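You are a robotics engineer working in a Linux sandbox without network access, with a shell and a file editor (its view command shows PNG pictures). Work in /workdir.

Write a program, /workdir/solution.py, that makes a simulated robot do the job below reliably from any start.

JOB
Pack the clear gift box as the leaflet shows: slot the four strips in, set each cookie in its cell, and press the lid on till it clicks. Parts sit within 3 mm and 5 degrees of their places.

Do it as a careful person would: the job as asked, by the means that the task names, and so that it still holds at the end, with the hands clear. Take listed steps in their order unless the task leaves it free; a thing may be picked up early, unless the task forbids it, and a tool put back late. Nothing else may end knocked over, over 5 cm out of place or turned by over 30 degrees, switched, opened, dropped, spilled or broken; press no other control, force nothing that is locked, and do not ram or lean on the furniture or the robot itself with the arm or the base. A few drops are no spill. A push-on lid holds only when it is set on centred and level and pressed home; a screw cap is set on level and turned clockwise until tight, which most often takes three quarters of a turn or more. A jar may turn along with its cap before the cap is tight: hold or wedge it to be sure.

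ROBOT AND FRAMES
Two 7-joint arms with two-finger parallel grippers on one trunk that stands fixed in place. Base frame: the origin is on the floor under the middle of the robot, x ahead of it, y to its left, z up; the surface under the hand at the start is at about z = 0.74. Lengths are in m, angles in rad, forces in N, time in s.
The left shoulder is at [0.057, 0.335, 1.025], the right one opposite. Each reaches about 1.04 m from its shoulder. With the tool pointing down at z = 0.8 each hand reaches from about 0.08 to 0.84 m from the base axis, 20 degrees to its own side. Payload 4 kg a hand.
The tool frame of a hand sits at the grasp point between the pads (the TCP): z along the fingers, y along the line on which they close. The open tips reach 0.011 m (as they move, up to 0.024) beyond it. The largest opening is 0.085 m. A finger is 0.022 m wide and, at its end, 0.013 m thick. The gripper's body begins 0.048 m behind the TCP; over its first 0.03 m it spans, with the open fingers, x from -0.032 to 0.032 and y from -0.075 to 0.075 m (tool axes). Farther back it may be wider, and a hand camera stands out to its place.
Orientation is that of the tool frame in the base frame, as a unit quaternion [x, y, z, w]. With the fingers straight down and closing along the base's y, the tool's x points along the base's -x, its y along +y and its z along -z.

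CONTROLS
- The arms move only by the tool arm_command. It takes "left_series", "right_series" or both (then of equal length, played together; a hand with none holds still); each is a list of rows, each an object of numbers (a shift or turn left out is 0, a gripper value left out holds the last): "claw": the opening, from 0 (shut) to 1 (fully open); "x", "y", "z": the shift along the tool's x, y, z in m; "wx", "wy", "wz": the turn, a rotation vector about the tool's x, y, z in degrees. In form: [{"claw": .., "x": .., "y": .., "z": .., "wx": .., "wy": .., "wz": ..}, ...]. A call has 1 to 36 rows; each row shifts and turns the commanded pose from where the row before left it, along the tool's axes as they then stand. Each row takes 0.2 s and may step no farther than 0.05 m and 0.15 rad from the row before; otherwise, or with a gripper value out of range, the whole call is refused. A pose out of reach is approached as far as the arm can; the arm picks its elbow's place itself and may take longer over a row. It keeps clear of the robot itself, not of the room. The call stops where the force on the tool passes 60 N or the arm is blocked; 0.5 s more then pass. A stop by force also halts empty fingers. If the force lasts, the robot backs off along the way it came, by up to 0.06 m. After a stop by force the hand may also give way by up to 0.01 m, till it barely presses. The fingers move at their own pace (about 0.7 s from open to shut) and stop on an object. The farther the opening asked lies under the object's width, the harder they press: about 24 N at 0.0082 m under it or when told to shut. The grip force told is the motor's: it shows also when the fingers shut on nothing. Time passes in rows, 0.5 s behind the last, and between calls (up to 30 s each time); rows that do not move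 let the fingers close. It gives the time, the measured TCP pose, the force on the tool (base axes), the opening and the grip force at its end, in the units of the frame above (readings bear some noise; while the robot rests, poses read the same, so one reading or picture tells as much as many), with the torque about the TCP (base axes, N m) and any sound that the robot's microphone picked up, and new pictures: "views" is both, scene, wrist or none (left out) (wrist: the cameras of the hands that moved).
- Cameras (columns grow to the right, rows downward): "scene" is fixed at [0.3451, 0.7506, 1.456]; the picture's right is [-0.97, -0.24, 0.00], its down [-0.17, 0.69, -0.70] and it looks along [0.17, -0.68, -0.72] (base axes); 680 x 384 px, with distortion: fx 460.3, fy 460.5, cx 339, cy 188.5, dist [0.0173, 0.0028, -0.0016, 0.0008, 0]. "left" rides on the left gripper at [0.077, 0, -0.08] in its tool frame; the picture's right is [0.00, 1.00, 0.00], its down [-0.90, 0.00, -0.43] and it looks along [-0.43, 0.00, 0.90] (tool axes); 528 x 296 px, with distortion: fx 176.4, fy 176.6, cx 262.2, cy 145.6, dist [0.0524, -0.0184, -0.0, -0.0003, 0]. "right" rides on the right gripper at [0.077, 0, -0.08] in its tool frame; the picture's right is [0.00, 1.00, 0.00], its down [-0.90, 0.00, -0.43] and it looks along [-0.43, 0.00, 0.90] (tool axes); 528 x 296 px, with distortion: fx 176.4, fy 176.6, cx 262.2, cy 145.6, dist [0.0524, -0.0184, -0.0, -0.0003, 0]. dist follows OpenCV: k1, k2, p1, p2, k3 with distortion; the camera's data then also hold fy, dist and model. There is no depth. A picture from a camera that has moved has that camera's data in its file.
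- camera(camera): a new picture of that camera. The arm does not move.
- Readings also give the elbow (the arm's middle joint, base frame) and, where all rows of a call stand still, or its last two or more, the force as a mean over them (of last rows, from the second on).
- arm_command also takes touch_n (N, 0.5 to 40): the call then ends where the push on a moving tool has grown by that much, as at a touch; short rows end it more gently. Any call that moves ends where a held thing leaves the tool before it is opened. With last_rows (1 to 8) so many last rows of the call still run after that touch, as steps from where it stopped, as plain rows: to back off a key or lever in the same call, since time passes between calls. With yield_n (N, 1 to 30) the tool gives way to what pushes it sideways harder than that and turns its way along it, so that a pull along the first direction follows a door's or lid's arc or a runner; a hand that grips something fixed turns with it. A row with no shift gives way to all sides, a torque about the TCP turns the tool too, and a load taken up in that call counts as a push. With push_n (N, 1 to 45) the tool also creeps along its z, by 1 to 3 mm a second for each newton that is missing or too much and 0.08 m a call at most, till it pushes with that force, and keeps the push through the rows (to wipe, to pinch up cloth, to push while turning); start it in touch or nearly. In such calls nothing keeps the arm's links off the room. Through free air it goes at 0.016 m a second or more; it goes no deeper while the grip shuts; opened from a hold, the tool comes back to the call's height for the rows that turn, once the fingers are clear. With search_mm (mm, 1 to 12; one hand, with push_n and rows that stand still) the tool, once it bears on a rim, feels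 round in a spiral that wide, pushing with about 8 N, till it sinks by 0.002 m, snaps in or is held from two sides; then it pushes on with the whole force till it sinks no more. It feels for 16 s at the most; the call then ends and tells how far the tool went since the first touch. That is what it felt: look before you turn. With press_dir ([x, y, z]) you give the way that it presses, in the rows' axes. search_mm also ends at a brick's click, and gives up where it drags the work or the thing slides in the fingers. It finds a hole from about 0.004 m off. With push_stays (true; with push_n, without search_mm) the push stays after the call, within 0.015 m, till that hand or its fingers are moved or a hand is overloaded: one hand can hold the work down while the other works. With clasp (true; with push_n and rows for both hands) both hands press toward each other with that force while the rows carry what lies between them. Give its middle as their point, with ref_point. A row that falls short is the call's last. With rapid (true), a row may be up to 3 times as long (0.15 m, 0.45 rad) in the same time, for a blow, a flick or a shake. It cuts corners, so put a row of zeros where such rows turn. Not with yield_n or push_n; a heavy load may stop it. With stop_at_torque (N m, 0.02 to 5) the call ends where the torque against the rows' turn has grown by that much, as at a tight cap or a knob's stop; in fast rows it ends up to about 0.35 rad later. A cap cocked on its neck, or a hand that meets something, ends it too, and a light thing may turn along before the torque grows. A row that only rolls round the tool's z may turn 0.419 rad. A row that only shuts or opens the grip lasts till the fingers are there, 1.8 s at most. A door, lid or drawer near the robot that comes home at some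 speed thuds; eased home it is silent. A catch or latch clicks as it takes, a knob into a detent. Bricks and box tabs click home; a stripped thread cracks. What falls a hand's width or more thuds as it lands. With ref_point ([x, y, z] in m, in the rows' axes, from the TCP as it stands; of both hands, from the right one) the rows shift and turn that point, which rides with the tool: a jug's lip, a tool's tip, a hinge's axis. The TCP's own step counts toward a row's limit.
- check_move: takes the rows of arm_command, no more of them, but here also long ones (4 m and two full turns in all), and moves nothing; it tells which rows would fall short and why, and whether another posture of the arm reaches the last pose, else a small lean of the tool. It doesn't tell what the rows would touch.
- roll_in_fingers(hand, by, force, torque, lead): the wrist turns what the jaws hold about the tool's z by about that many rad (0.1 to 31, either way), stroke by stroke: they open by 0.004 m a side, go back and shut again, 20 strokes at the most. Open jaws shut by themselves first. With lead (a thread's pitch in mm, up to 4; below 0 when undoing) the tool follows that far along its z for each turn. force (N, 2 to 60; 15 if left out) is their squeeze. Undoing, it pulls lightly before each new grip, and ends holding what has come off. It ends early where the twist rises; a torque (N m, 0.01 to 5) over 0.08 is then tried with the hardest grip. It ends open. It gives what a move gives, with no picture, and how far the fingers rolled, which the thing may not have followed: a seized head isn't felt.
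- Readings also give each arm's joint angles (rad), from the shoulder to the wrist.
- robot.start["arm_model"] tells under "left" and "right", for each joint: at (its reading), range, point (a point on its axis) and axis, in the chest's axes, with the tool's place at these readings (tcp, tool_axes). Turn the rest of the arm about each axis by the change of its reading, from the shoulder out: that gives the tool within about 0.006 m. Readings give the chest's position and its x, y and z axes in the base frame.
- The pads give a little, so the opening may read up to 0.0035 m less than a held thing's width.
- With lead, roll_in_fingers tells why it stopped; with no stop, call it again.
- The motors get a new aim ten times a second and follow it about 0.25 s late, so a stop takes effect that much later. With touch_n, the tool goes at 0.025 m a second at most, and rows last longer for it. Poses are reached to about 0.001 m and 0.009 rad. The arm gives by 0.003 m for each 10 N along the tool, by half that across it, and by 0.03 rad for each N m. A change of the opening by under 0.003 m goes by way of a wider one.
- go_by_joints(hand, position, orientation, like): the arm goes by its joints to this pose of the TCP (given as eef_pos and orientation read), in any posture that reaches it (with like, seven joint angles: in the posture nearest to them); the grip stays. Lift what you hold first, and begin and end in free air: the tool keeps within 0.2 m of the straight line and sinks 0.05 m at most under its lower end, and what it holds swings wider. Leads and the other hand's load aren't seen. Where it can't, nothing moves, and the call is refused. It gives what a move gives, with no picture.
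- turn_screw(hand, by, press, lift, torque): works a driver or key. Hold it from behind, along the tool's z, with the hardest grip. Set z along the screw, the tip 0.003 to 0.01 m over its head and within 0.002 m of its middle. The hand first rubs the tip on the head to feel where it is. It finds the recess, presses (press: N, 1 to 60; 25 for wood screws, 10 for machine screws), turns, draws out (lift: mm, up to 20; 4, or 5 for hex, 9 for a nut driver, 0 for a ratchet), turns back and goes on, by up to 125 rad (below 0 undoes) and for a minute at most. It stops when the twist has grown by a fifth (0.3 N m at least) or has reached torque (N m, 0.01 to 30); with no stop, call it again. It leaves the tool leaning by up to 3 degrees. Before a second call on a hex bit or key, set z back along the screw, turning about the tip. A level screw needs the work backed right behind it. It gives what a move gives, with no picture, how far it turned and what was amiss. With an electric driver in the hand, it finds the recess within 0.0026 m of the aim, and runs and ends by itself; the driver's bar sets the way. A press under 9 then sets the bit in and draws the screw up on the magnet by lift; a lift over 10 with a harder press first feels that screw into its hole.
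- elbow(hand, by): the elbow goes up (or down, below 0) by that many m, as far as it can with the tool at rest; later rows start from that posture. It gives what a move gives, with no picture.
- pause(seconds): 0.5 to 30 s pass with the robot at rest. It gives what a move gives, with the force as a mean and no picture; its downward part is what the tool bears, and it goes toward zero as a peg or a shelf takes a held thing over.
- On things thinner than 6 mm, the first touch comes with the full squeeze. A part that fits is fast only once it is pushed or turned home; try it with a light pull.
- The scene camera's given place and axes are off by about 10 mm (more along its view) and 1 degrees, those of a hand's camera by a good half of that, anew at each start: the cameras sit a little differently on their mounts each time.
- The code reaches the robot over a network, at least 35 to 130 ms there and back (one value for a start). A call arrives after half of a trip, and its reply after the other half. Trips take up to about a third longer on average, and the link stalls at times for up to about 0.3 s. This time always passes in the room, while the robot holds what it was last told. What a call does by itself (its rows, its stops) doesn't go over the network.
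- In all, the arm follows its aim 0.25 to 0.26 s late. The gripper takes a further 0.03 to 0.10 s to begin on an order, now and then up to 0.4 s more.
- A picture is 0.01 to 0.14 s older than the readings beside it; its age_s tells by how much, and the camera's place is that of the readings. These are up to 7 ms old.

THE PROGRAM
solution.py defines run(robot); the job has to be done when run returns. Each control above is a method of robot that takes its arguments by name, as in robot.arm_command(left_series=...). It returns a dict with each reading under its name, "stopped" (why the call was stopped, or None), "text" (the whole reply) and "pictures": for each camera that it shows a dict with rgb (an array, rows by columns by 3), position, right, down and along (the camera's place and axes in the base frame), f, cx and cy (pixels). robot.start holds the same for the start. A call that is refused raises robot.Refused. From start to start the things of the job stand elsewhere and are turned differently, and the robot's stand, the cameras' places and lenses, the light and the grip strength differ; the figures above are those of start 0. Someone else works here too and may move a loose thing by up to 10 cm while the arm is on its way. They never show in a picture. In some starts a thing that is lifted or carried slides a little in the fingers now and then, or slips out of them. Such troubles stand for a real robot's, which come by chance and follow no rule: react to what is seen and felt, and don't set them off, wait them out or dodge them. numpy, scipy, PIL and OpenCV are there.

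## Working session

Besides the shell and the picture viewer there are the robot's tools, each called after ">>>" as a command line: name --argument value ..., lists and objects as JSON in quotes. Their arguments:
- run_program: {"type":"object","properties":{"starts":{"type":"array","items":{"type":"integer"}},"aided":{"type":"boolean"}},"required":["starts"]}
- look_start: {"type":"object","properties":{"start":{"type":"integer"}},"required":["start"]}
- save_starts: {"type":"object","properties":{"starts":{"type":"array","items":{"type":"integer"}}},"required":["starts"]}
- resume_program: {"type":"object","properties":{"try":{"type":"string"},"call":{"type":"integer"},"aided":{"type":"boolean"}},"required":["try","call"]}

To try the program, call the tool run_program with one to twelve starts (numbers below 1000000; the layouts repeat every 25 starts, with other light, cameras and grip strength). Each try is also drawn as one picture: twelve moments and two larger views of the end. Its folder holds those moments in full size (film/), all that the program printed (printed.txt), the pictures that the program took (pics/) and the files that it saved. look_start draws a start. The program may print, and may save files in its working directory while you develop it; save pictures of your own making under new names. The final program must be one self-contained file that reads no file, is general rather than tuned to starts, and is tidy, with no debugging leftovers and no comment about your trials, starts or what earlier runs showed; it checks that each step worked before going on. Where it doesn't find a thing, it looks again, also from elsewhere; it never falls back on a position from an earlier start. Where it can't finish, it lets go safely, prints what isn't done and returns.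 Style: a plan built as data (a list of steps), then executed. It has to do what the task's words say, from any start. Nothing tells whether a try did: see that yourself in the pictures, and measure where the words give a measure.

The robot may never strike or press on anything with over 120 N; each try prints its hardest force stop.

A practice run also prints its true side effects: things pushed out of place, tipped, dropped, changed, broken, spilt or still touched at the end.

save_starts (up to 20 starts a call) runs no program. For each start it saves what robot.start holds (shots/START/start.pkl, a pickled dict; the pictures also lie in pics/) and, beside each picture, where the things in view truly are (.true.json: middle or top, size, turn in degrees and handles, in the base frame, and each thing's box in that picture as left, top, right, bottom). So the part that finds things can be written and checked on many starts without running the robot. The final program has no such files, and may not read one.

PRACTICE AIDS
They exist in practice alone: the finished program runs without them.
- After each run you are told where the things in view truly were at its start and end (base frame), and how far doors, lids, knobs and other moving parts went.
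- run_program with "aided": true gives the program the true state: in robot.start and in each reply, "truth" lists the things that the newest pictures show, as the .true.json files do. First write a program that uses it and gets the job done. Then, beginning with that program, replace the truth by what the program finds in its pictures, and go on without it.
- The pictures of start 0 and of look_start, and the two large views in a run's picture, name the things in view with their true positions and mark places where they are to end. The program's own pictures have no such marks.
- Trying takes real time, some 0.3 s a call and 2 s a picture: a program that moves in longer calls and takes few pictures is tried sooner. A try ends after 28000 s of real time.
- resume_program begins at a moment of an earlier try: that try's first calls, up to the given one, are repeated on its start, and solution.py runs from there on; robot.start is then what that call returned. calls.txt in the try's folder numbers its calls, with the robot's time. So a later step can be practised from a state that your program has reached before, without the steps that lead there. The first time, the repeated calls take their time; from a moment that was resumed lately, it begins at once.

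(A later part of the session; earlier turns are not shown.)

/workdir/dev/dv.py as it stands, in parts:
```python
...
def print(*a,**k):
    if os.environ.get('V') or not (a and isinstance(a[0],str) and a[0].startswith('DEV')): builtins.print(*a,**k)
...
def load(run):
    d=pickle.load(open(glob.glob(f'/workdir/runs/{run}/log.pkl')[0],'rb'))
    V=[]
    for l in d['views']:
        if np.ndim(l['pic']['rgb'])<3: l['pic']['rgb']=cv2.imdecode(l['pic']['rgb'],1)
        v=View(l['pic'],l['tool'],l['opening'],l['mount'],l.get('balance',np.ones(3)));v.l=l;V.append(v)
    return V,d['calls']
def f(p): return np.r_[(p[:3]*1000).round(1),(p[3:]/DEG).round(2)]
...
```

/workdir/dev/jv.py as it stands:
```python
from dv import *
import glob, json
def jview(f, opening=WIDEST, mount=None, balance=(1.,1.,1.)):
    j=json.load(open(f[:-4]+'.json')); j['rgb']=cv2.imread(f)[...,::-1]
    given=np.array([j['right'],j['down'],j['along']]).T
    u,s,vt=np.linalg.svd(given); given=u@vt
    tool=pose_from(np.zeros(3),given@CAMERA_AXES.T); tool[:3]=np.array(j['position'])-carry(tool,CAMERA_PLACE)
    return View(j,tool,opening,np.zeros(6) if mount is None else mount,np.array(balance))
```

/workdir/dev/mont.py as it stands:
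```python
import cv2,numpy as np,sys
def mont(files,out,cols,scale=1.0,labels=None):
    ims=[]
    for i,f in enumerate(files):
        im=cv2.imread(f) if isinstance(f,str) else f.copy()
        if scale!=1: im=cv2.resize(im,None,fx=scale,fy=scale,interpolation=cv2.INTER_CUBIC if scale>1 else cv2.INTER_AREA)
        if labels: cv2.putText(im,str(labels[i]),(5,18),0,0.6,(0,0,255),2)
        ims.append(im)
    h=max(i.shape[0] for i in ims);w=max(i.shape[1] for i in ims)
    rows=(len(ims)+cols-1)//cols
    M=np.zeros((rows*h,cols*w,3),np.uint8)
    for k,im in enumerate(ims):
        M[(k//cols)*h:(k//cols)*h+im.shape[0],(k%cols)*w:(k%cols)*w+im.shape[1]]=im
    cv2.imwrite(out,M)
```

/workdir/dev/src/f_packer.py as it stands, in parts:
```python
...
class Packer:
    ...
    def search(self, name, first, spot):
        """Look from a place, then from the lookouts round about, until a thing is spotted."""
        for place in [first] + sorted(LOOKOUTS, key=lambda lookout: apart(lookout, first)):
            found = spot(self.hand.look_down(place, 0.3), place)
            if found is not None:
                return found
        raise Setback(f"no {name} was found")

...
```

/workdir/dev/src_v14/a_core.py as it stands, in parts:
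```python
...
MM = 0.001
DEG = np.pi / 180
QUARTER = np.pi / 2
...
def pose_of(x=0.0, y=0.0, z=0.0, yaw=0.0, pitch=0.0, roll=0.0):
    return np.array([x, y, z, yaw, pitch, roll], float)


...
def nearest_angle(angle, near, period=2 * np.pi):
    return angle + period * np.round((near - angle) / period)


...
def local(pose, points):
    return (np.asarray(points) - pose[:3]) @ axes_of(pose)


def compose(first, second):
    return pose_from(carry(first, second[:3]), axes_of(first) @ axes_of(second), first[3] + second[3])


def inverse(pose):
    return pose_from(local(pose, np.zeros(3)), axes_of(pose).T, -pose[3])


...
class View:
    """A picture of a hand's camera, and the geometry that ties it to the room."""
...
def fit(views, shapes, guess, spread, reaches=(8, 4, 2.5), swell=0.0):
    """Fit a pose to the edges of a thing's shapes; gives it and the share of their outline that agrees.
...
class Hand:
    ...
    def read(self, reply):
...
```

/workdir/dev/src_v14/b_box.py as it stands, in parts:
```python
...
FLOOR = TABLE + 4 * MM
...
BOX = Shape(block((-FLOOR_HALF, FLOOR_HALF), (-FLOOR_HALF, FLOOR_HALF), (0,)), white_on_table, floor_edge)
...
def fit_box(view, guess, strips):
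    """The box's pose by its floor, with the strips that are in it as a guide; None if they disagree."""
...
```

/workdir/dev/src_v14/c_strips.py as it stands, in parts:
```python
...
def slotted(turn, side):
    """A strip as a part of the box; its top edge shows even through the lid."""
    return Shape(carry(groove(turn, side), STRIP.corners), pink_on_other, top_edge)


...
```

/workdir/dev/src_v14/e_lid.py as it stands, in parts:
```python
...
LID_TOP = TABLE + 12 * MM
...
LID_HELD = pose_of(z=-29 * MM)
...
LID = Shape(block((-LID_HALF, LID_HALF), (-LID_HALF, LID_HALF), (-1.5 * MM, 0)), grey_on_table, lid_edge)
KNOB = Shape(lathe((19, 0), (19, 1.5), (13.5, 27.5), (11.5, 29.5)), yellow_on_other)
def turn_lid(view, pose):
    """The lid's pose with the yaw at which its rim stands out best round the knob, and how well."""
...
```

View /workdir/dev/m1.png

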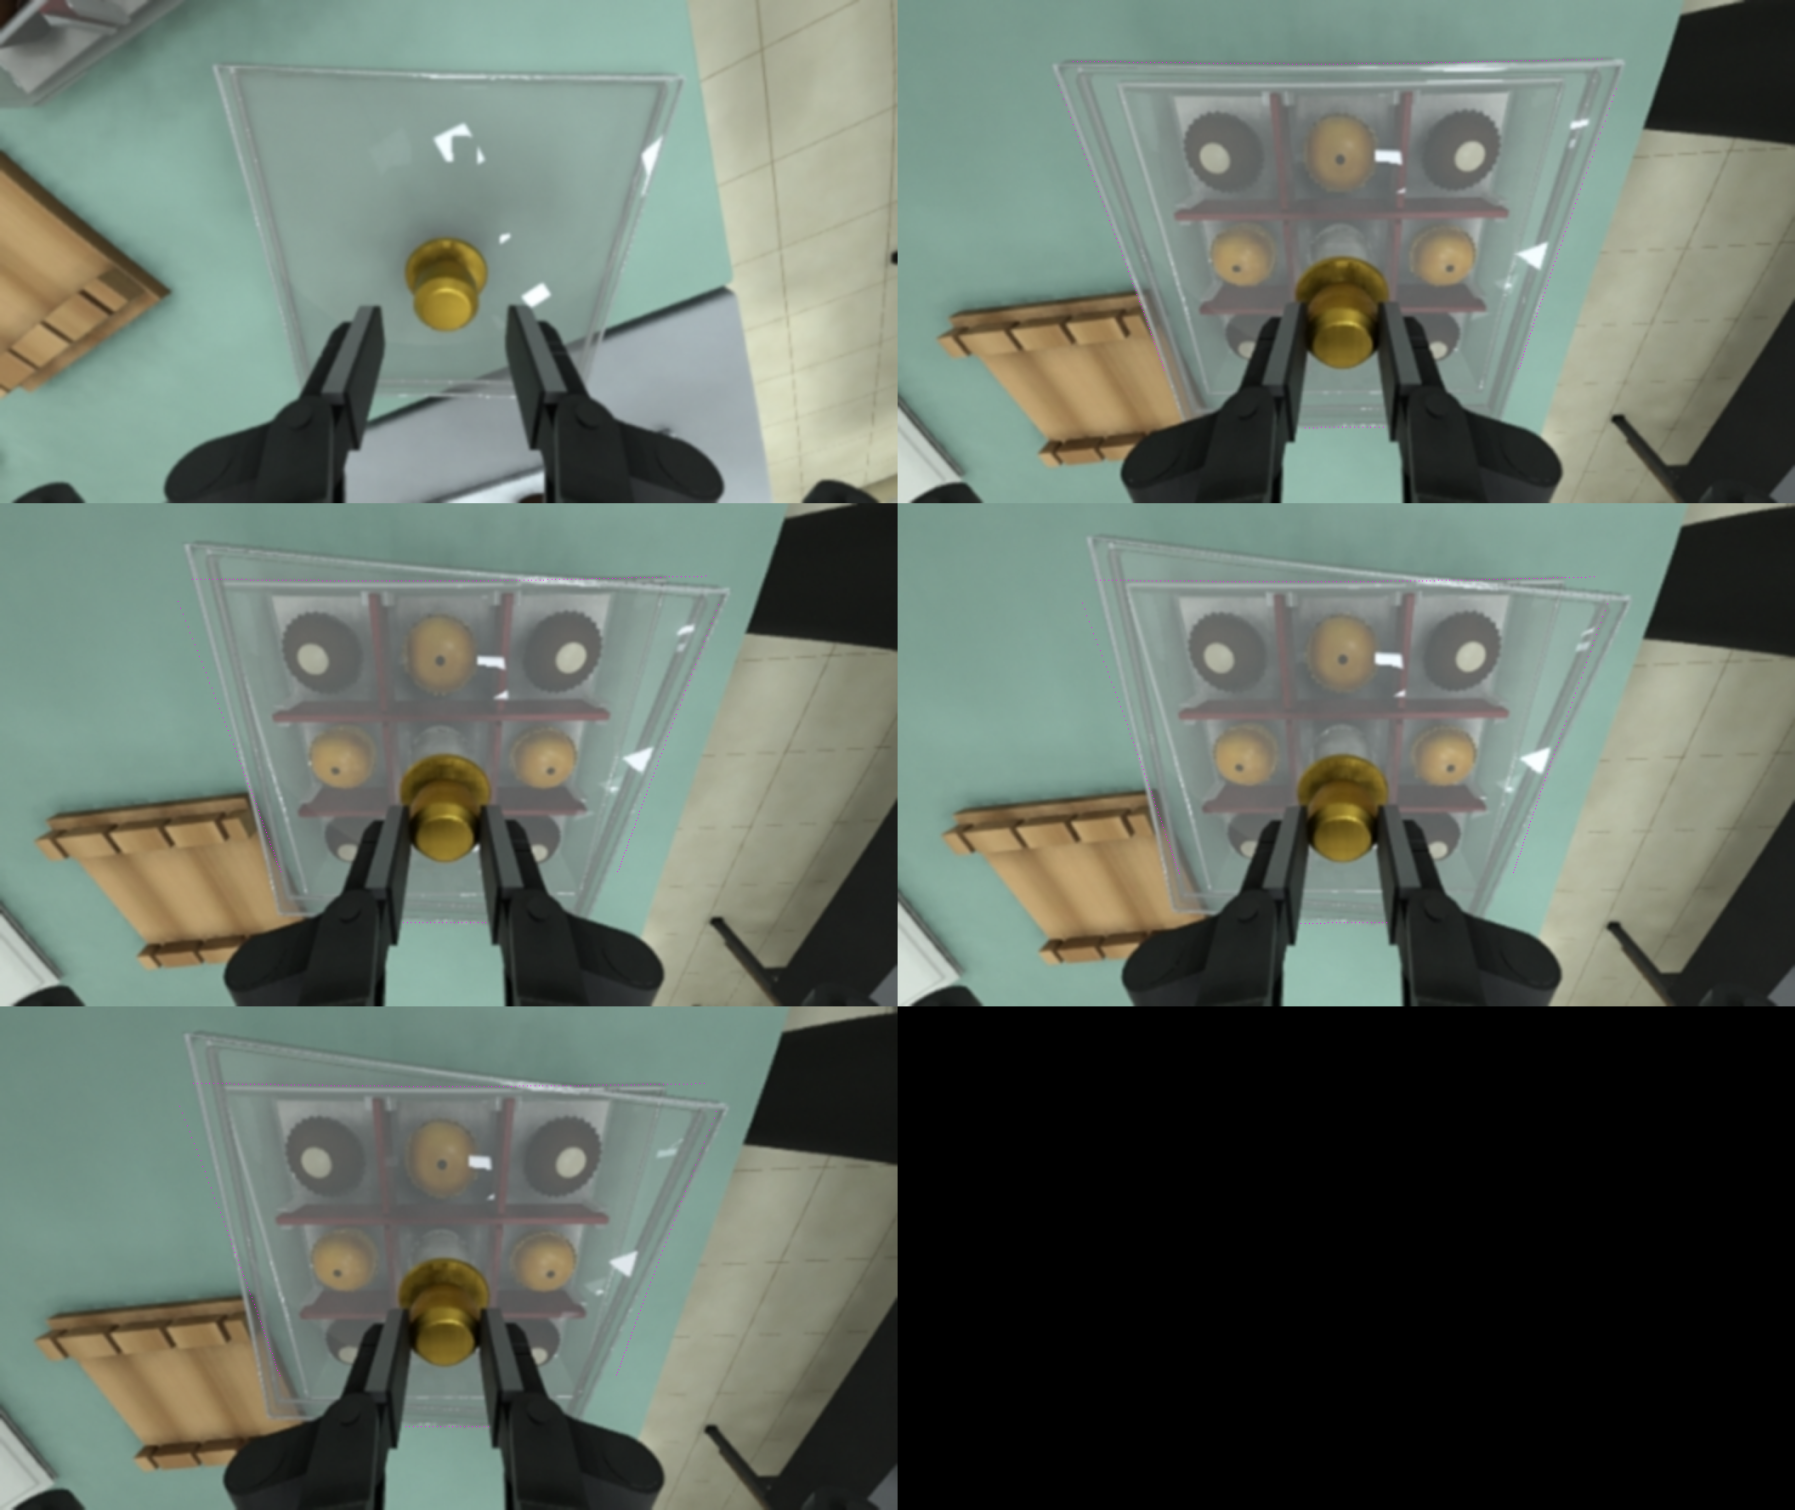

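```bash
cd /workdir/dev; cat > l542b.py <<'EOF'
from dv import *
from jv import jview
R='/workdir/runs/060_start542/pics/'
L=sorted(g for g in glob.glob(R+'*_left.png') if '000_' not in g)
print([g[-12:-9] for g in L[:12]])
views=[jview(g) for g in L[1:8]]
box=pose_of(0.548,0.077,FLOOR,-3*DEG)
box,a=fit(views,[BOX],box,[0.02,0.02,0.002,0.1,0,0]+[0.01]*3+[0.015]*3,reaches=(45,30,18,9,4,2.5),swell=1.3)
m=views[0].mount; print(f(box),a,m*1000)
S=[slotted(t,s) for t in (QUARTER,0.0) for s in (1,-1)]
for n in ('360_left',):
    v=jview(R+n+'.png',mount=m); b=fit_box(v,box,S); print(n,f(b))
v=jview(R+'364_left.png',0.045,mount=m)
lid=pose_of(0.526,0.294,LID_TOP,v.tool[3]); k,a=fit([v],[KNOB],lid,[0.005,0.005,0,0,0,0],(10,5,2.5),swell=1.3); l,a2=fit([v],[LID],k,[0.002,0.002,0,0.05,0,0],(6,4,2.5)); print('pick',f(k),a,f(l),a2)
for n in ('369_left','379_left','391_left','401_left'):
    v=jview(R+n+'.png',0.027,mount=m)
    lid,a=fit([v],[LID],compose(v.tool,LID_HELD),[0.005,0.002,0.003,0.03,0.03,0])
    bb,ab=fit([v],S,b,[0.005,0.005,0,0.05,0,0],(4,2.5))
    print(n,'held',f(compose(inverse(v.tool),lid)),round(a,2),'lid',f(lid),'box',f(bb),round(ab,2))
    p,s=turn_lid(v,compose(v.tool,LID_HELD)); lid,a=fit([v],[LID],p,[0.005,0.002,0.003,0.03,0.03,0])
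    print('     turned',f(compose(inverse(v.tool),p))[3],round(s,2),f(compose(inverse(v.tool),lid)),round(a,2))
EOF
python l542b.py
python - <<'EOF'
import glob,re,numpy as np
rows=[]
for fn in sorted(glob.glob('/workdir/runs/0[3-5]*/dev.txt')):
    L=open(fn).read().splitlines()
    for i,l in enumerate(L):
        if ' lid touch ' in l:
            h=[x for x in L[max(0,i-4):i] if ' held ' in x]
            if not h: continue
            g=lambda s:[float(x) for x in re.search(r'\[([^\]]*)\]',s).group(1).split()]
            rows.append((fn.split('/')[3],g(h[-1]),float(h[-1].split()[-1]),g(l)))
print(len(rows))
H=np.array([r[1] for r in rows]);A=np.array([r[2] for r in rows]);T=np.array([r[3] for r in rows])
print('held pct',np.percentile(H,[2,16,50,84,98],axis=0).round(1)); print('agree',np.percentile(A,[0,2,16,50,84])); print('touch z',np.percentile(T[:,2],[0,16,50,84,95,100]))
for r in rows:
    if r[3][2]>2.5 or r[2]<0.78 or abs(r[1][1])>1.2 or abs(r[1][3])>1.5 or abs(r[1][4])>1.5: print(r)
EOF
```

```text
['035', '038', '040', '043', '045', '048', '050', '053', '055', '058', '060', '067']
[548.4   76.4  744.3   -2.97  -0.     0.  ] 0.9817073170731707 [  3.6851   0.4921 -13.1767   2.8509   2.4718  -2.8767]
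360_left [549.5   76.8  744.3   -2.89  -0.     0.  ]
pick [524.4  291.8  752.    61.56  -0.     0.  ] 0.7349397590361446 [525.5  293.4  752.    60.14  -0.     0.  ] 0.8580246913580247
369_left held [  1.2    0.   -33.     0.08  -1.23   0.  ] 0.42 lid [549.2   77.9  801.3   86.85  -1.28  -0.07] box [549.2  76.6 744.3  -2.9  -0.    0. ] 0.88
     turned -6.0 0.54 [  0.4   -0.7  -39.9    0.08  -0.63   0.  ] 0.87
379_left held [  1.6   -0.   -29.1   -4.32   0.03   0.  ] 0.38 lid [548.4   77.7  804.5   82.81   0.24   0.03] box [549.3   75.2  744.3   -2.71  -0.     0.  ] 0.87
     turned -4.5 0.37 [  1.6   -0.1  -29.    -4.31   0.01   0.  ] 0.37
391_left held [  0.4   -7.9  -34.4   -5.67  -0.93   0.  ] 0.57 lid [559.    75.8  802.3   81.99  -1.08  -0.23] box [550.3   74.8  744.3   -2.19  -0.     0.  ] 0.87
     turned -4.5 0.41 [  1.2   -0.1  -34.4   -5.68  -1.08   0.  ] 0.36
401_left held [  1.7   -0.2  -29.    -6.71  -0.01  -0.  ] 0.35 lid [549.8   76.5  806.2   81.35  -0.19   0.07] box [550.2   74.3  744.3   -2.07  -0.     0.  ] 0.86
     turned -13.5 0.49 [  1.6    4.2  -35.2   -6.72  -0.67   0.  ] 0.5
108
held pct [[ -1.   -2.7 -33.8  -3.4  -0.2   0. ]
 [ -0.2  -0.1 -30.4  -0.2   0.    0. ]
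 [  0.2   0.1 -29.4   0.    0.2   0. ]
 [  0.8   0.3 -28.9   0.2   0.5   0. ]
 [  1.4   0.5 -27.9   3.8   1.1   0. ]]
agree [0.56   0.5814 0.7412 0.88   0.92  ]
touch z [-1.1    1.     1.2    1.5    1.865  8.7  ]
('033_start71', [-0.9, -2.7, -32.3, -0.0, -0.1, 0.0], 0.85, [0.1, -0.3, 1.9, 0.1, 0.1, -0.1])
('033_start91', [-0.1, 0.6, -30.1, -0.2, 0.0, -0.0], 0.65, [-0.3, -0.4, 1.2, -0.0, 0.1, -0.1])
('034_start1023', [-1.0, 0.4, -29.7, 0.2, 0.1, -0.0], 0.74, [-0.5, -0.2, 1.2, -0.2, 0.1, -0.1])
('036_start2012', [0.4, 0.0, -30.4, -0.1, 0.5, 0.0], 0.61, [0.2, -0.4, 1.0, 0.3, 0.4, -0.0])
('036_start2015', [-0.1, 0.0, -29.2, 0.2, 0.4, 0.0], 0.68, [-0.0, -0.5, 1.1, -0.1, 0.2, 0.1])
('039_start2005', [0.8, 0.3, -31.1, -2.4, 0.5, -0.0], 0.88, [0.1, 0.2, 1.2, -0.1, 0.3, -0.0])
('039_start2012', [0.7, 0.1, -29.4, 0.1, 0.4, 0.0], 0.62, [-0.1, 0.0, 1.5, -0.0, 0.0, -0.2])
('039_start2016', [-0.6, 0.3, -29.4, 0.1, 0.1, 0.0], 0.71, [0.9, -0.2, 1.0, -0.1, 0.2, -0.1])
('039_start2023', [0.1, 0.0, -28.9, 0.2, 0.1, 0.0], 0.7, [0.4, 0.2, 1.0, 0.1, 0.3, 0.0])
('041_start123', [-0.1, 0.5, -29.9, -0.3, 0.3, 0.0], 0.73, [-0.0, -0.3, 1.4, -0.0, 0.1, -0.0])
('042_start148', [-0.4, 0.2, -28.5, -0.0, 0.5, 0.0], 0.76, [-0.1, -1.0, 1.1, 0.2, 0.3, -0.1])
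('042_start153', [0.2, 0.3, -28.8, 0.2, 0.2, 0.0], 0.96, [0.5, -1.0, 7.4, -0.0, 0.2, 0.0])
('042_start153', [0.1, 0.2, -27.6, 4.4, 0.2, 0.0], 0.93, [-0.4, -0.8, 1.2, 0.2, 0.0, 0.2])
('043_start112', [0.5, -0.1, -29.7, 0.2, 0.7, 0.0], 0.64, [0.6, -0.4, 1.1, -0.4, 0.1, 0.2])
('043_start115', [0.3, 0.1, -29.8, -0.2, 0.5, 0.0], 0.57, [0.5, 0.5, 1.0, 0.3, 0.4, -0.0])
('043_start118', [0.1, 0.1, -30.5, -0.1, 0.3, -0.0], 0.75, [-1.0, -1.2, 1.0, 0.0, 0.1, -0.1])
('043_start119', [-0.4, 0.3, -29.5, -4.3, -0.2, -0.0], 0.88, [-0.0, 0.1, 8.7, 0.2, 0.3, 0.1])
('043_start119', [-0.4, 0.3, -29.5, -6.6, -0.2, 0.0], 0.87, [0.5, -0.5, 1.6, 0.2, 0.1, 0.2])
('053_start180', [-0.2, 0.2, -31.8, -2.5, 0.2, 0.0], 0.89, [-0.3, 0.8, 1.4, 0.0, -0.1, -0.1])
('053_start198', [0.4, -0.0, -29.1, 0.3, 0.3, 0.0], 0.64, [-0.6, 0.9, 1.4, 0.2, 0.1, 0.3])
('053_start262', [-0.1, 0.4, -27.7, -3.4, 0.0, 0.0], 0.58, [0.5, 0.2, 1.2, 0.1, 0.2, -0.0])
('053_start268', [0.4, 0.0, -29.9, 0.1, 0.3, 0.0], 0.77, [0.1, -0.1, 1.3, 0.3, 0.2, -0.1])
('054_start221', [0.0, -0.1, -29.3, 0.2, 0.2, 0.0], 0.75, [-0.1, -0.3, 1.0, 0.2, 0.2, 0.0])
('054_start260', [0.4, -2.6, -34.0, 0.3, -0.5, -0.0], 0.56, [0.2, -0.6, 5.4, -0.2, -0.2, -0.1])
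('054_start260', [-0.6, 0.2, -38.6, 5.2, -0.6, -0.0], 0.87, [0.5, 0.3, 1.4, 0.0, -0.1, 0.0])
('054_start266', [0.6, 0.1, -28.5, -0.1, 0.7, 0.0], 0.65, [-0.3, -0.4, 1.6, -0.0, 0.3, 0.1])
('057_start291', [1.0, 0.4, -31.0, -0.2, 0.3, 0.0], 0.72, [-0.3, 0.5, 0.8, -0.2, 0.3, -0.1])
('057_start293', [-0.2, -2.9, -30.9, 0.0, 2.2, 0.0], 0.74, [-0.5, -0.7, 5.6, 0.1, 0.3, -0.2])
('057_start293', [0.2, -0.1, -31.5, 4.3, 1.2, 0.0], 0.89, [0.6, -0.8, 1.1, 0.1, 0.1, 0.1])
('058_start290', [-1.1, -3.3, -31.2, 0.2, 2.3, 0.0], 0.59, [-0.1, -0.2, -1.1, 0.1, 0.1, -0.1])
('058_start297', [0.2, 0.3, -29.1, -0.1, 0.1, -0.0], 0.75, [0.0, 0.3, 1.5, -0.2, -0.0, 0.0])
('058_start298', [0.2, -0.1, -28.5, -3.2, -0.0, 0.0], 0.73, [0.2, -0.1, 1.4, 0.3, 0.1, 0.1])
```

```bash
cd /workdir/dev; cat > lh0.py <<'EOF'
from dv import *
out=[]
for d in sorted(glob.glob('/workdir/runs/0[45]*/log.pkl')):
    run=d.split('/')[3]
    if int(run[:3])<41 or run[:3]=='056': continue
    D=pickle.load(open(d,'rb'))
    for l in D['views']:
        if 'press_lid' in l['where'] and l['where'][-1] in('approach_box','_dropping') and l.get('truth'):
            T=[t for t in l['truth'] if 'square lid' in t['name']]
            if T: out.append((run,l,T[0]))
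pickle.dump(out,open('lh.pkl','wb')); print(len(out))
EOF
time python lh0.py
cat > lh1.py <<'EOF'
from dv import *
from jv import jview
from multiprocessing import Pool
D=pickle.load(open('lh.pkl','rb'))
SP=[0.005,0.002,0.003,0.03,0.03,0]
def old(v): return fit([v],[LID],compose(v.tool,LID_HELD),SP)
def multi(v):
    return max((fit([v],[LID,KNOB],compose(v.tool,LID_HELD+pose_of(z=-z*MM,yaw=y*DEG)),SP,(6,4,2.5)) for z in (0,6,12) for y in (0,5,-5,10,-10)),key=lambda i:i[1])
def multi2(v):
    return max((fit([v],[LID,KNOB],compose(v.tool,LID_HELD+pose_of(z=-z*MM,yaw=y*DEG)),[0.003,0.0005,0.003,0.03,0.02,0],(6,4,2.5)) for z in (0,4,8,12) for y in (0,4,-4,8,-8,12,-12)),key=lambda i:i[1])
def one(item):
    run,l,T=item
    l['pic']['rgb']=cv2.imdecode(l['pic']['rgb'],1)
    v=View(l['pic'],l['tool'],l['opening'],l['mount'],l.get('balance',np.ones(3)))
    true=pose_of(*T['centre'],T['yaw']*DEG)-pose_of(z=0.008)
    r=[]
    for m in (old,multi,multi2):
        t=time.process_time(); p,a=m(v); e=local(v.tool,p[:3])-local(v.tool,true[:3])
        r.append(np.r_[e*1000,(p[3]-nearest_angle(true[3],p[3],QUARTER))/DEG,a,time.process_time()-t])
    return run,local(v.tool,true[:3])*1000,(nearest_angle(true[3],v.tool[3],QUARTER)-v.tool[3])/DEG,T['tilt'],np.array(r)
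if __name__=='__main__':
    with Pool(4) as P: R=P.map(one,D)
    E=np.array([r[4] for r in R])
    np.set_printoptions(precision=2)
    for k in range(3): print(k,'mean',E[:,k].mean(0),'sd',E[:,k].std(0),'max',abs(E[:,k]).max(0),'min agree',E[:,k,4].min())
    for run,h,y,t,r in R:
        if abs(r[:,:2]).max()>1.8 or abs(r[:,2]).max()>2 or abs(r[:,3]).max()>1.2 or h[2]<-32: print(run,h.round(1),round(y,1),t,*[x[:5].round(1) for x in r])
    m=np.array([3.6851,0.4921,-13.1767,2.8509,2.4718,-2.8767])*MM
    for n in ('369_left','379_left','391_left','401_left'):
        v=jview('/workdir/runs/060_start542/pics/'+n+'.png',0.027,mount=m)
        print(n,*[(f(compose(inverse(v.tool),p)),round(a,2)) for p,a in (multi(v),multi2(v))])
EOF
nproc; time python lh1.py
```

```text
72
2
0 mean [ 0.11 -0.01 -0.21 -0.02  0.85  0.09] sd [0.39 0.73 0.7  0.29 0.1  0.03] max [0.84 3.45 3.46 0.69 1.   0.2 ] min agree 0.5647840531561462
1 mean [ 0.08  0.08 -0.59 -0.02  0.81  2.97] sd [0.4  0.51 1.74 0.29 0.08 0.37] max [0.83 1.7  8.97 0.69 0.93 4.3 ] min agree 0.5419161676646707
2 mean [ 0.09  0.14 -0.54 -0.02  0.81  5.52] sd [0.4  0.37 1.73 0.29 0.08 0.56] max [0.83 0.91 8.96 0.69 0.93 7.57] min agree 0.5649546827794562
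041_start105 [  0.5   0.2 -38.3] 0.4 1 [-0.6 -0.5 -0.   0.1  0.8] [-0.6 -0.5  0.   0.1  0.8] [-0.6 -0.5  0.   0.1  0.8]
043_start118 [  0.2   0.4 -29.7] -0.4 0 [-0.1 -0.3 -0.7  0.3  0.8] [-0.8 -0.3 -9.   0.3  0.8] [-0.8 -0.3 -9.   0.3  0.8]
054_start260 [ -0.5   0.1 -37.5] 0.1 1 [ 0.8 -2.7  3.5  0.1  0.6] [ 0.4  0.5 -0.6  0.1  0.9] [ 0.4  0.5 -0.6  0.1  0.9]
054_start260 [ -0.4  -0.2 -38.3] 5.1 1 [-0.1  0.4 -0.3  0.1  0.9] [-0.1  0.4 -0.3  0.1  0.8] [-0.1  0.4 -0.3  0.1  0.8]
057_start293 [ -0.3   0.1 -28.3] -0.0 0 [ 0.1 -3.  -2.6  0.   0.7] [ 0.1 -0.2 -8.7 -0.   0.8] [ 0.1 -0.2 -8.7 -0.   0.8]
058_start290 [ -0.9   0.1 -28.9] 0.3 0 [-0.1 -3.5 -2.3 -0.1  0.6] [-0.5 -0.  -8.2 -0.1  0.6] [-0.5 -0.  -8.2 -0.1  0.6]
369_left (array([  0.4 ,  -0.7 , -39.9 ,   0.08,  -0.62,   0.  ]), np.float64(0.8)) (array([  0.4 ,  -0.7 , -39.9 ,   0.08,  -0.62,   0.  ]), np.float64(0.8))
379_left (array([  0.1 ,   0.2 , -44.4 ,  -4.34,  -0.6 ,   0.  ]), np.float64(0.8)) (array([  0.1 ,   0.2 , -44.4 ,  -4.35,  -0.6 ,   0.  ]), np.float64(0.8))
391_left (array([  0.2 ,   0.4 , -44.2 ,  -5.71,  -0.77,  -0.  ]), np.float64(0.77)) (array([  0.2 ,   0.4 , -44.2 ,  -5.71,  -0.77,  -0.  ]), np.float64(0.77))
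401_left (array([ -0.1 ,  -2.  , -44.1 ,  -6.69,  -0.61,   0.  ]), np.float64(0.71)) (array([ -0.1 ,  -1.9 , -44.1 ,  -6.69,  -0.61,  -0.  ]), np.float64(0.72))
real	0m11.595s
user	0m3.315s
sys	0m7.720s

real	5m58.414s
user	10m49.140s
sys	0m0.413s
```

```bash
cd /workdir/dev; cat > lh2.py <<'EOF'
from dv import *
from jv import jview
D=pickle.load(open('lh.pkl','rb'))
def knob(v): return fit([v],[KNOB],compose(v.tool,LID_HELD-pose_of(z=4*MM)),[0.001,0.0005,0.008,0,0,0],(14,8,4,2.5))
def two(v,k):
    return max((fit([v],[LID],compose(k,pose_of(yaw=y*DEG)),[0.002,0.0005,0.002,0.03,0.02,0],(6,4,2.5)) for y in (0,5,-5,10,-10)),key=lambda i:i[1])
R=[]
for run,l,T in D:
    l['pic']['rgb']=cv2.imdecode(l['pic']['rgb'],1)
    v=View(l['pic'],l['tool'],l['opening'],l['mount'],l.get('balance',np.ones(3)))
    true=pose_of(*T['centre'],T['yaw']*DEG)-pose_of(z=0.008)
    r=[]; k=knob(v)
    for p,a in (k,two(v,k[0])):
        e=local(v.tool,p[:3])-local(v.tool,true[:3])
        r.append(np.r_[e*1000,(p[3]-nearest_angle(true[3],p[3],QUARTER))/DEG,a])
    R.append((run,local(v.tool,true[:3])*1000,(nearest_angle(true[3],v.tool[3],QUARTER)-v.tool[3])/DEG,T['tilt'],np.array(r)))
E=np.array([r[4] for r in R]); np.set_printoptions(precision=2)
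for k in range(2): print(k,'mean',E[:,k].mean(0),'sd',E[:,k].std(0),'max',abs(E[:,k]).max(0),'min agree',E[:,k,4].min())
for run,h,y,t,r in R:
    if abs(r[:,:2]).max()>1.5 or abs(r[1,2])>1.8 or abs(r[1,3])>1.2 or h[2]<-32 or abs(y)>2: print(run,h.round(1),round(y,1),t,*[x.round(1) for x in r])
m=np.array([3.6851,0.4921,-13.1767,2.8509,2.4718,-2.8767])*MM
for n in ('369_left','379_left','391_left','401_left'):
    v=jview('/workdir/runs/060_start542/pics/'+n+'.png',0.027,mount=m); k=knob(v)
    print(n,*[(f(compose(inverse(v.tool),p)),round(a,2)) for p,a in (k,two(v,k[0]))])
EOF
time OMP_NUM_THREADS=1 OPENBLAS_NUM_THREADS=1 python lh2.py
```

```text
0 mean [ 2.82  0.53 -5.79  0.01  0.94] sd [0.65 0.47 0.97 1.48 0.04] max [4.42 1.78 8.54 6.08 1.  ] min agree 0.847457627118644
1 mean [ 0.84  0.4  -1.64  0.04  0.78] sd [2.48 1.67 2.3  0.49 0.16] max [13.88  6.42  8.97  2.68  1.  ] min agree 0.39928057553956836
041_start103 [ -0.8   0.4 -29.6] -0.4 0 [ 2.5  0.5 -5.4  0.4  1. ] [-0.1  0.1 -0.3  0.2  0.9]
041_start105 [  0.5   0.2 -38.3] 0.4 1 [ 1.6  0.1 -5.4 -0.4  0.9] [-0.6 -0.5 -0.   0.1  0.8]
041_start120 [ -0.3  -0.5 -28.3] -0.3 0 [ 2.7  1.7 -5.1  0.3  0.9] [ 0.8  0.9 -0.5  0.4  0.9]
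041_start124 [  0.6  -0.4 -29.5] 0.3 0 [ 2.8  1.1 -6.2 -0.3  1. ] [-0.5  0.6  0.1 -0.3  0.9]
042_start113 [  1.3  -0.3 -28.8] 0.1 0 [ 3.2  1.2 -6.4 -0.1  0.9] [-0.1  0.1 -0.5 -0.2  1. ]
042_start114 [ -1.4   0.3 -28.7] 0.1 0 [ 2.7  0.  -5.9 -0.1  0.9] [ 0.5 -0.1 -0.4  0.   0.9]
042_start128 [  0.4   0.4 -29.8] 0.2 0 [ 3.1 -0.1 -4.9 -0.2  0.9] [ 0.8 -0.1 -0.1 -0.4  0.9]
042_start130 [ -0.1  -0.1 -28.6] 0.1 0 [ 2.5  0.8 -5.3 -0.1  0.9] [-0.6  3.4 -2.7  0.2  0.7]
042_start131 [  1.4  -0.3 -29.3] 0.2 0 [ 3.4  0.9 -5.8 -0.2  0.9] [-0.2  0.7  0.3 -0.2  0.9]
042_start139 [  0.7   0.  -29.2] 0.7 0 [ 3.6  0.4 -6.6 -0.7  1. ] [ 0.4  0.   0.1 -0.6  0.8]
042_start148 [ -0.1   0.5 -28.4] 0.0 0 [ 2.5 -0.  -6.2 -0.   1. ] [-0.3 -0.3 -0.1 -0.1  0.8]
042_start149 [  0.2  -0.2 -29.2] 0.5 0 [ 2.3  0.6 -5.2 -0.5  1. ] [ 0.7  0.4 -0.5 -0.4  0.9]
042_start153 [  0.5   0.1 -28.1] -0.3 0 [ 2.4  0.1 -6.2  0.3  0.9] [-0.3  0.2 -0.7  0.5  1. ]
042_start153 [ -0.7   0.2 -26.6] 4.8 0 [ 3.4 -0.  -6.4 -4.8  1. ] [ 0.8 -0.  -1.  -0.4  0.9]
042_start155 [  0.3   0.6 -29.4] 0.9 0 [ 2.6 -0.2 -5.5 -0.9  0.9] [ 0.4 -0.1  0.1 -0.6  0.9]
042_start164 [ -0.7   0.1 -29.7] -0.1 0 [ 1.7  0.4 -3.9  0.1  0.9] [ 0.1 -0.1  0.3  0.1  0.9]
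043_start112 [  0.5  -0.4 -29.7] -0.2 0 [ 3.7  0.8 -7.5  0.2  1. ] [ 3.8  3.1 -3.4  0.2  0.4]
043_start115 [  0.2   0.2 -29.7] 0.0 0 [ 3.2  0.9 -6.5 -0.   1. ] [ 4.4 -1.6 -8.3  0.   0.5]
043_start116 [ -0.3  -0.  -29.2] 0.1 0 [ 2.6  1.  -5.1 -0.1  0.9] [-1.2 -0.5 -4.8  0.2  0.6]
043_start117 [  0.1  -0.  -29.4] -0.2 0 [ 2.8  1.  -4.7  0.2  0.9] [ 0.2 -2.6 -2.4  0.2  0.7]
043_start118 [  0.2   0.4 -29.7] -0.4 0 [ 2.6  0.3 -6.3  0.4  0.9] [12.2 -0.3 -9.   0.4  0.5]
043_start119 [ -0.2   0.2 -29.4] -4.0 0 [ 2.1  0.5 -4.6  4.   0.9] [-0.2  0.  -0.1 -0.3  0.9]
043_start119 [ -0.2   0.5 -29.3] -6.1 0 [ 2.2  0.2 -4.8  6.1  0.9] [-0.2 -0.3 -0.2 -0.5  0.9]
043_start122 [  0.2  -0.1 -30.3] -0.1 0 [ 3.1  1.1 -6.   0.1  0.9] [-0.   2.9 -2.3 -0.1  0.7]
043_start127 [ -0.   -0.4 -28.1] 0.2 0 [ 2.7  0.7 -5.2 -0.2  1. ] [-0.2 -2.7 -2.5 -0.3  0.7]
043_start133 [  0.1   0.4 -28.8] 0.6 0 [ 3.1  0.1 -7.3 -0.6  1. ] [ 1.8  1.2 -6.6  2.   0.5]
043_start134 [ -0.2   0.2 -29.2] -0.6 0 [ 2.8 -0.1 -5.6  0.6  1. ] [ 0.1  0.1 -0.1  0.6  0.8]
043_start138 [ -0.    0.3 -28.9] 0.0 0 [ 3.  -0.2 -6.3 -0.   1. ] [ 0.1 -0.2 -0.8 -0.2  1. ]
046_start513 [  0.2   0.2 -29.6] -0.8 0 [ 3.9 -0.1 -8.   0.8  0.9] [ 2.7 -1.2 -4.3  2.7  0.4]
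053_start172 [  1.1   0.  -28.4] 0.6 0 [ 2.6  0.7 -6.5 -0.6  0.9] [-1.1  2.3 -3.4 -0.4  0.7]
053_start180 [  0.4   0.4 -31.9] -2.8 0 [ 3.9  0.2 -8.2  2.8  0.9] [-0.6  2.5 -2.7  0.2  0.8]
053_start198 [  0.2   0.2 -28.5] -0.0 0 [ 1.8 -0.  -4.   0.   0.9] [ 0.2 -0.2 -0.5  0.3  0.6]
053_start199 [ -0.6   0.2 -29.5] 0.7 0 [ 3.   0.3 -5.5 -0.7  0.9] [ 0.3  2.8 -4.  -0.2  0.8]
053_start231 [  0.6   0.1 -28.8] 0.1 0 [ 2.8  0.6 -5.3 -0.1  0.9] [ 0.3 -0.4  0.1 -0.2  0.9]
053_start242 [  0.7  -0.1 -30. ] -0.2 0 [ 2.4  0.8 -5.3  0.2  0.9] [-0.7  0.1  0.5 -0.   0.9]
053_start250 [  0.5  -0.4 -29.6] 0.1 0 [ 2.4  0.7 -4.3 -0.1  0.9] [0.5 0.9 0.  0.1 0.9]
053_start262 [ -0.3   0.3 -27.3] -3.5 0 [ 2.2  0.5 -4.7  3.5  0.9] [ 0.5  5.5 -0.6  0.1  0.6]
053_start264 [  0.7   0.3 -28.5] 0.3 0 [ 2.7  0.7 -5.9 -0.3  0.9] [-0.6  2.2 -2.8 -0.3  0.5]
053_start279 [  1.7  -0.3 -29.2] -0.0 0 [ 3.1  1.2 -5.7  0.   0.9] [-0.2  0.2  0.1 -0.2  0.9]
054_start179 [  0.9   0.3 -28.8] 0.4 0 [ 3.1  0.8 -5.8 -0.4  0.9] [-0.1 -0.3  0.1 -0.4  0.9]
054_start204 [  0.4  -0.6 -28.9] -0.5 0 [ 2.8  1.  -6.2  0.5  1. ] [-0.2  0.6 -0.1  0.3  0.9]
054_start211 [  1.   -0.2 -28.7] -0.3 0 [ 3.2  0.6 -6.5  0.3  0.9] [ 0.1  0.3 -0.5  0.3  0.9]
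054_start220 [  0.3  -0.  -29. ] -0.2 0 [ 2.9  0.7 -6.5  0.2  1. ] [ 4.3  2.9 -3.8  0.1  0.8]
054_start221 [  0.4  -0.1 -29.3] 0.2 0 [ 2.   0.4 -4.7 -0.2  0.9] [-0.5 -3.  -3.8 -0.   0.8]
054_start228 [  1.4   0.1 -29. ] -0.0 0 [ 3.1  0.5 -5.   0.   0.9] [0.2 0.5 0.2 0.2 0.9]
054_start246 [  0.2   0.5 -29.3] -0.1 0 [ 3.8  0.4 -6.9  0.1  0.9] [ 4.5  0.2 -6.6  0.3  0.5]
054_start254 [ -0.6  -0.5 -28.2] -0.3 0 [ 3.6  1.  -7.   0.3  1. ] [ 0.4  0.7 -0.8  0.3  0.9]
054_start260 [ -0.5   0.1 -37.5] 0.1 1 [ 2.1  0.1 -4.7 -0.1  0.8] [ 0.4  0.5 -0.6  0.1  0.9]
054_start260 [ -0.4  -0.2 -38.3] 5.1 1 [ 1.6  0.3 -4.5 -5.1  0.8] [-0.1  0.4 -0.3  0.1  0.9]
054_start266 [  0.1   0.  -29.1] -0.4 0 [ 4.1  0.2 -6.   0.4  0.9] [0.5 6.4 0.8 0.3 0.6]
054_start278 [  0.1  -0.4 -29.1] 0.0 0 [ 2.2  1.2 -5.4 -0.   1. ] [ 0.2  0.5 -0.3  0.1  0.9]
054_start513 [ -0.1   0.4 -29.1] -0.0 0 [ 4.1 -0.4 -7.3  0.   0.9] [ 4.2 -0.2 -7.3 -0.1  0.6]
057_start291 [  0.8   0.  -30.8] -0.3 0 [ 3.   0.9 -6.3  0.3  0.9] [ 0.1  0.3 -0.2  0.1  0.7]
057_start293 [ -0.3   0.1 -28.3] -0.0 0 [ 3.7  0.1 -6.2  0.   0.9] [ 0.1 -2.9 -2.6  0.   0.7]
057_start293 [  0.3   0.4 -31.3] 4.1 1 [ 3.5 -0.2 -6.4 -4.1  0.9] [-0.  -0.5 -0.1  0.3  0.9]
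057_start294 [ -0.3  -0.5 -28.2] -0.2 0 [ 3.5  1.8 -6.8  0.2  0.9] [ 0.1  0.8 -0.3  0.4  0.9]
057_start295 [  0.4  -0.2 -29.2] -0.3 0 [ 2.4  0.4 -4.9  0.3  1. ] [0.4 0.6 0.2 0.2 0.9]
057_start296 [  0.1  -0.1 -30.3] 0.4 0 [ 3.   1.  -5.9 -0.4  0.9] [ 0.1 -2.4 -2.7 -0.4  0.8]
058_start290 [ -0.9   0.1 -28.9] 0.3 0 [ 3.1  0.1 -5.7 -0.3  1. ] [13.9  0.1 -7.9 -0.6  0.4]
058_start292 [  0.5  -0.  -29.4] -0.1 0 [ 4.4  0.8 -8.5  0.1  1. ] [ 0.3  2.6 -2.6 -0.4  0.7]
058_start297 [  0.   -0.4 -29.3] 0.3 0 [ 2.9  1.2 -5.2 -0.3  0.9] [ 4.4  1.4 -5.3  0.   0.5]
058_start298 [  0.4   0.5 -28.3] -3.5 0 [ 2.5  0.2 -5.8  3.5  0.9] [-0.4  3.  -2.2  0.3  0.7]
058_start299 [  0.3   0.3 -29.4] 0.3 0 [ 2.   0.3 -4.8 -0.3  0.9] [ 0.2 -0.2 -0.2 -0.1  0.8]
058_start300 [  0.6   0.1 -29.2] 0.2 0 [ 2.7  0.  -7.2 -0.2  1. ] [-0.7 -0.  -0.1 -0.   0.9]
058_start301 [  0.8  -0.3 -28.7] 0.2 0 [ 2.8  0.7 -6.2 -0.2  1. ] [-0.3  0.5 -0.2 -0.2  1. ]
058_start302 [  0.9  -0.4 -29.6] 0.2 0 [ 2.4  1.2 -4.6 -0.2  0.9] [-0.5 -3.4 -2.5  0.2  0.7]
059_start290 [  0.4  -0.2 -29.5] 0.3 0 [ 3.   0.6 -5.3 -0.3  1. ] [ 4.4  0.5 -2.  -0.1  0.4]
059_start303 [ -0.1   0.3 -29.8] -0.2 0 [ 3.6  0.1 -7.1  0.2  1. ] [ 0.3 -0.2 -0.2  0.2  0.8]
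059_start304 [ -0.2   0.4 -28.9] 0.9 0 [ 2.1 -0.2 -4.8 -0.9  0.9] [-0.  -0.3 -0.7 -0.7  0.9]
059_start305 [ -0.1  -0.3 -28.5] 0.6 0 [ 3.2  1.3 -6.  -0.6  0.9] [ 0.4  0.3 -0.6 -0.5  0.9]
369_left (array([  2.3,   0. , -44.4,  -0. ,  -0. ,   0. ]), np.float64(0.82)) (array([ -0.1 ,   2.2 , -42.4 ,   0.06,   1.18,   0.  ]), np.float64(0.64))
379_left (array([  1.8,   0.2, -48.7,   0. ,  -0. ,   0. ]), np.float64(0.7)) (array([  0.1 ,   0.2 , -44.4 ,  -4.35,  -0.61,   0.  ]), np.float64(0.83))
391_left (array([  1.9,   0.1, -48.7,  -0. ,  -0. ,  -0. ]), np.float64(0.76)) (array([  0.2 ,   0.4 , -44.2 ,  -5.71,  -0.78,  -0.  ]), np.float64(0.81))
401_left (array([  2. ,   0. , -48.4,   0. ,  -0. ,   0. ]), np.float64(0.79)) (array([ -0.1 ,   1.2 , -47.8 ,  -6.69,  -0.64,   0.  ]), np.float64(0.74))
real	1m2.368s
user	1m2.166s
sys	0m0.167s
```

```bash
cd /workdir/dev; cat > lh3.py <<'EOF'
from dv import *
from jv import jview
D=pickle.load(open('lh.pkl','rb'))
def knob(v): return fit([v],[KNOB],compose(v.tool,LID_HELD-pose_of(z=4*MM)),[0,0,0.008,0,0,0],(14,8,4,2.5),swell=1.3)
def two(v,k,sp,re=(5,2.5)):
    return max((fit([v],[LID],compose(k,pose_of(yaw=y*DEG)),sp,re) for y in (0,4,-4,8,-8)),key=lambda i:i[1])
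def allof(v):
    k=knob(v)
    return [k,two(v,k[0],[0,0,0,0.03,0,0]),two(v,k[0],[0.002,0,0.002,0.03,0,0]),two(v,k[0],[0.002,0,0.002,0.03,0.02,0])]
R=[]
for run,l,T in D:
    l['pic']['rgb']=cv2.imdecode(l['pic']['rgb'],1)
    v=View(l['pic'],l['tool'],l['opening'],l['mount'],l.get('balance',np.ones(3)))
    true=pose_of(*T['centre'],T['yaw']*DEG)-pose_of(z=0.008)
    r=[]
    for p,a in allof(v):
        e=local(v.tool,p[:3])-local(v.tool,true[:3])
        r.append(np.r_[e*1000,(p[3]-nearest_angle(true[3],p[3],QUARTER))/DEG,p[4]/DEG,a])
    R.append((run,local(v.tool,true[:3])*1000,(nearest_angle(true[3],v.tool[3],QUARTER)-v.tool[3])/DEG,T['tilt'],np.array(r)))
E=np.array([r[4] for r in R]); np.set_printoptions(precision=2)
for k in range(4): print(k,'mean',E[:,k].mean(0),'sd',E[:,k].std(0),'max',abs(E[:,k]).max(0),'min agree',E[:,k,5].min().round(2))
for run,h,y,t,r in R:
    if abs(r[2:,:2]).max()>1.5 or abs(r[2:,2]).max()>1.8 or abs(r[1:,3]).max()>1.2 or h[2]<-32: print(run,h.round(1),round(y,1),t,*[x.round(1) for x in r[1:]])
m=np.array([3.6851,0.4921,-13.1767,2.8509,2.4718,-2.8767])*MM
for n in ('369_left','379_left','391_left','401_left'):
    v=jview('/workdir/runs/060_start542/pics/'+n+'.png',0.027,mount=m)
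    print(n,*[(f(compose(inverse(v.tool),p))[[0,2,3,4]],float(round(a,2))) for p,a in allof(v)])
EOF
time OMP_NUM_THREADS=1 OPENBLAS_NUM_THREADS=1 python lh3.py
```

```text
0 mean [-0.22 -0.03 -1.92  0.01 -0.04  0.89] sd [0.59 0.31 0.79 1.48 0.15 0.05] max [1.66 0.59 4.2  6.08 0.41 0.98] min agree 0.74
1 mean [-0.22 -0.03 -1.92  0.13 -0.04  0.36] sd [0.59 0.31 0.79 1.06 0.15 0.09] max [1.66 0.59 4.2  6.19 0.41 0.5 ] min agree 0.14
2 mean [ 0.14 -0.02 -0.32 -0.04 -0.04  0.83] sd [0.39 0.3  0.44 0.3  0.15 0.1 ] max [0.87 0.55 2.04 0.71 0.41 0.99] min agree 0.54
3 mean [ 0.1  -0.02 -0.27 -0.03  0.29  0.84] sd [0.38 0.31 0.43 0.3  0.27 0.09] max [0.79 0.59 2.   0.71 1.29 0.99] min agree 0.57
041_start103 [ -0.8   0.4 -29.6] -0.4 0 [ 0.8 -0.4 -3.2  1.2 -0.1  0.2] [-0.1 -0.4 -0.8  0.1 -0.1  0.7] [-0.1 -0.4 -0.7  0.2  0.5  0.8]
041_start105 [  0.5   0.2 -38.3] 0.4 1 [-0.5 -0.2 -2.3  0.   0.   0.4] [-0.6 -0.2  0.3  0.1  0.   0.8] [-0.6 -0.2  0.4  0.  -0.1  0.8]
042_start114 [ -1.4   0.3 -28.7] 0.1 0 [ 1.4 -0.3 -4.2 -6.2  0.   0.1] [ 0.5 -0.3 -0.4 -0.  -0.   0.9] [ 0.4 -0.3 -0.5  0.   0.4  0.9]
042_start131 [  1.4  -0.3 -29.3] 0.2 0 [-1.4  0.3 -0.3 -1.3 -0.2  0.3] [-0.1  0.3  0.4 -0.2 -0.2  0.8] [-0.2  0.3  0.1 -0.2  0.6  0.8]
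042_start164 [ -0.7   0.1 -29.7] -0.1 0 [ 0.7 -0.1 -2.6 -3.4  0.1  0.2] [ 0.1 -0.1  0.3  0.1  0.1  0.9] [ 0.1 -0.1  0.3  0.1  0.2  0.9]
043_start122 [  0.2  -0.1 -30.3] -0.1 0 [-0.2  0.1 -1.7 -1.3 -0.1  0.2] [ 0.5  0.1  0.2 -0.1 -0.1  0.8] [ 0.4  0.1  0.2 -0.1  0.2  0.8]
046_start513 [  0.2   0.2 -29.6] -0.8 0 [-0.2 -0.2 -3.1  1.4 -0.2  0.4] [ 0.7 -0.2 -2.   0.5 -0.2  0.9] [ 0.7 -0.2 -2.   0.5  0.1  0.9]
054_start260 [ -0.5   0.1 -37.5] 0.1 1 [ 0.5 -0.1 -2.6 -0.1 -0.3  0.3] [ 0.3 -0.1 -1.   0.1 -0.3  0.8] [ 0.3 -0.1 -1.   0.1 -0.3  0.8]
054_start260 [ -0.4  -0.2 -38.3] 5.1 1 [ 0.4  0.2 -3.   2.2  0.1  0.2] [-0.2  0.1 -0.5  0.2  0.1  0.8] [-0.1  0.1 -0.5  0.1 -0.4  0.9]
058_start290 [ -0.9   0.1 -28.9] 0.3 0 [ 0.9 -0.1 -2.9  1.7 -0.2  0.2] [ 0.6 -0.1 -0.2 -0.1 -0.2  0.6] [ 0.6 -0.1 -0.  -0.1  0.1  0.6]
369_left (array([ -0. , -41.5,  -0. ,  -0. ]), 0.84) (array([ -0.  , -41.5 ,   0.03,  -0.  ]), 0.58) (array([  0.3 , -40.6 ,   0.04,  -0.  ]), 0.75) (array([  0.3 , -40.6 ,   0.09,  -0.46]), 0.76)
379_left (array([  0. , -46.3,   0. ,  -0. ]), 0.72) (array([  0.  , -46.3 ,  -4.27,  -0.  ]), 0.36) (array([ -0.  , -44.3 ,  -4.34,  -0.  ]), 0.77) (array([  0.1 , -44.3 ,  -4.43,  -0.55]), 0.82)
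391_left (array([  0. , -46.1,  -0. ,  -0. ]), 0.78) (array([  0.  , -46.1 ,  -5.91,  -0.  ]), 0.34) (array([ -0.  , -44.3 ,  -5.65,  -0.  ]), 0.71) (array([  0.  , -44.4 ,  -5.69,  -0.41]), 0.75)
401_left (array([  0. , -45.7,   0. ,  -0. ]), 0.78) (array([  0.  , -45.7 ,  -6.76,  -0.  ]), 0.6) (array([ -0.1 , -46.2 ,  -6.85,  -0.  ]), 0.58) (array([ -0.3 , -46.5 ,  -6.87,   1.14]), 0.6)
real	1m5.767s
user	1m5.693s
sys	0m0.060s
```

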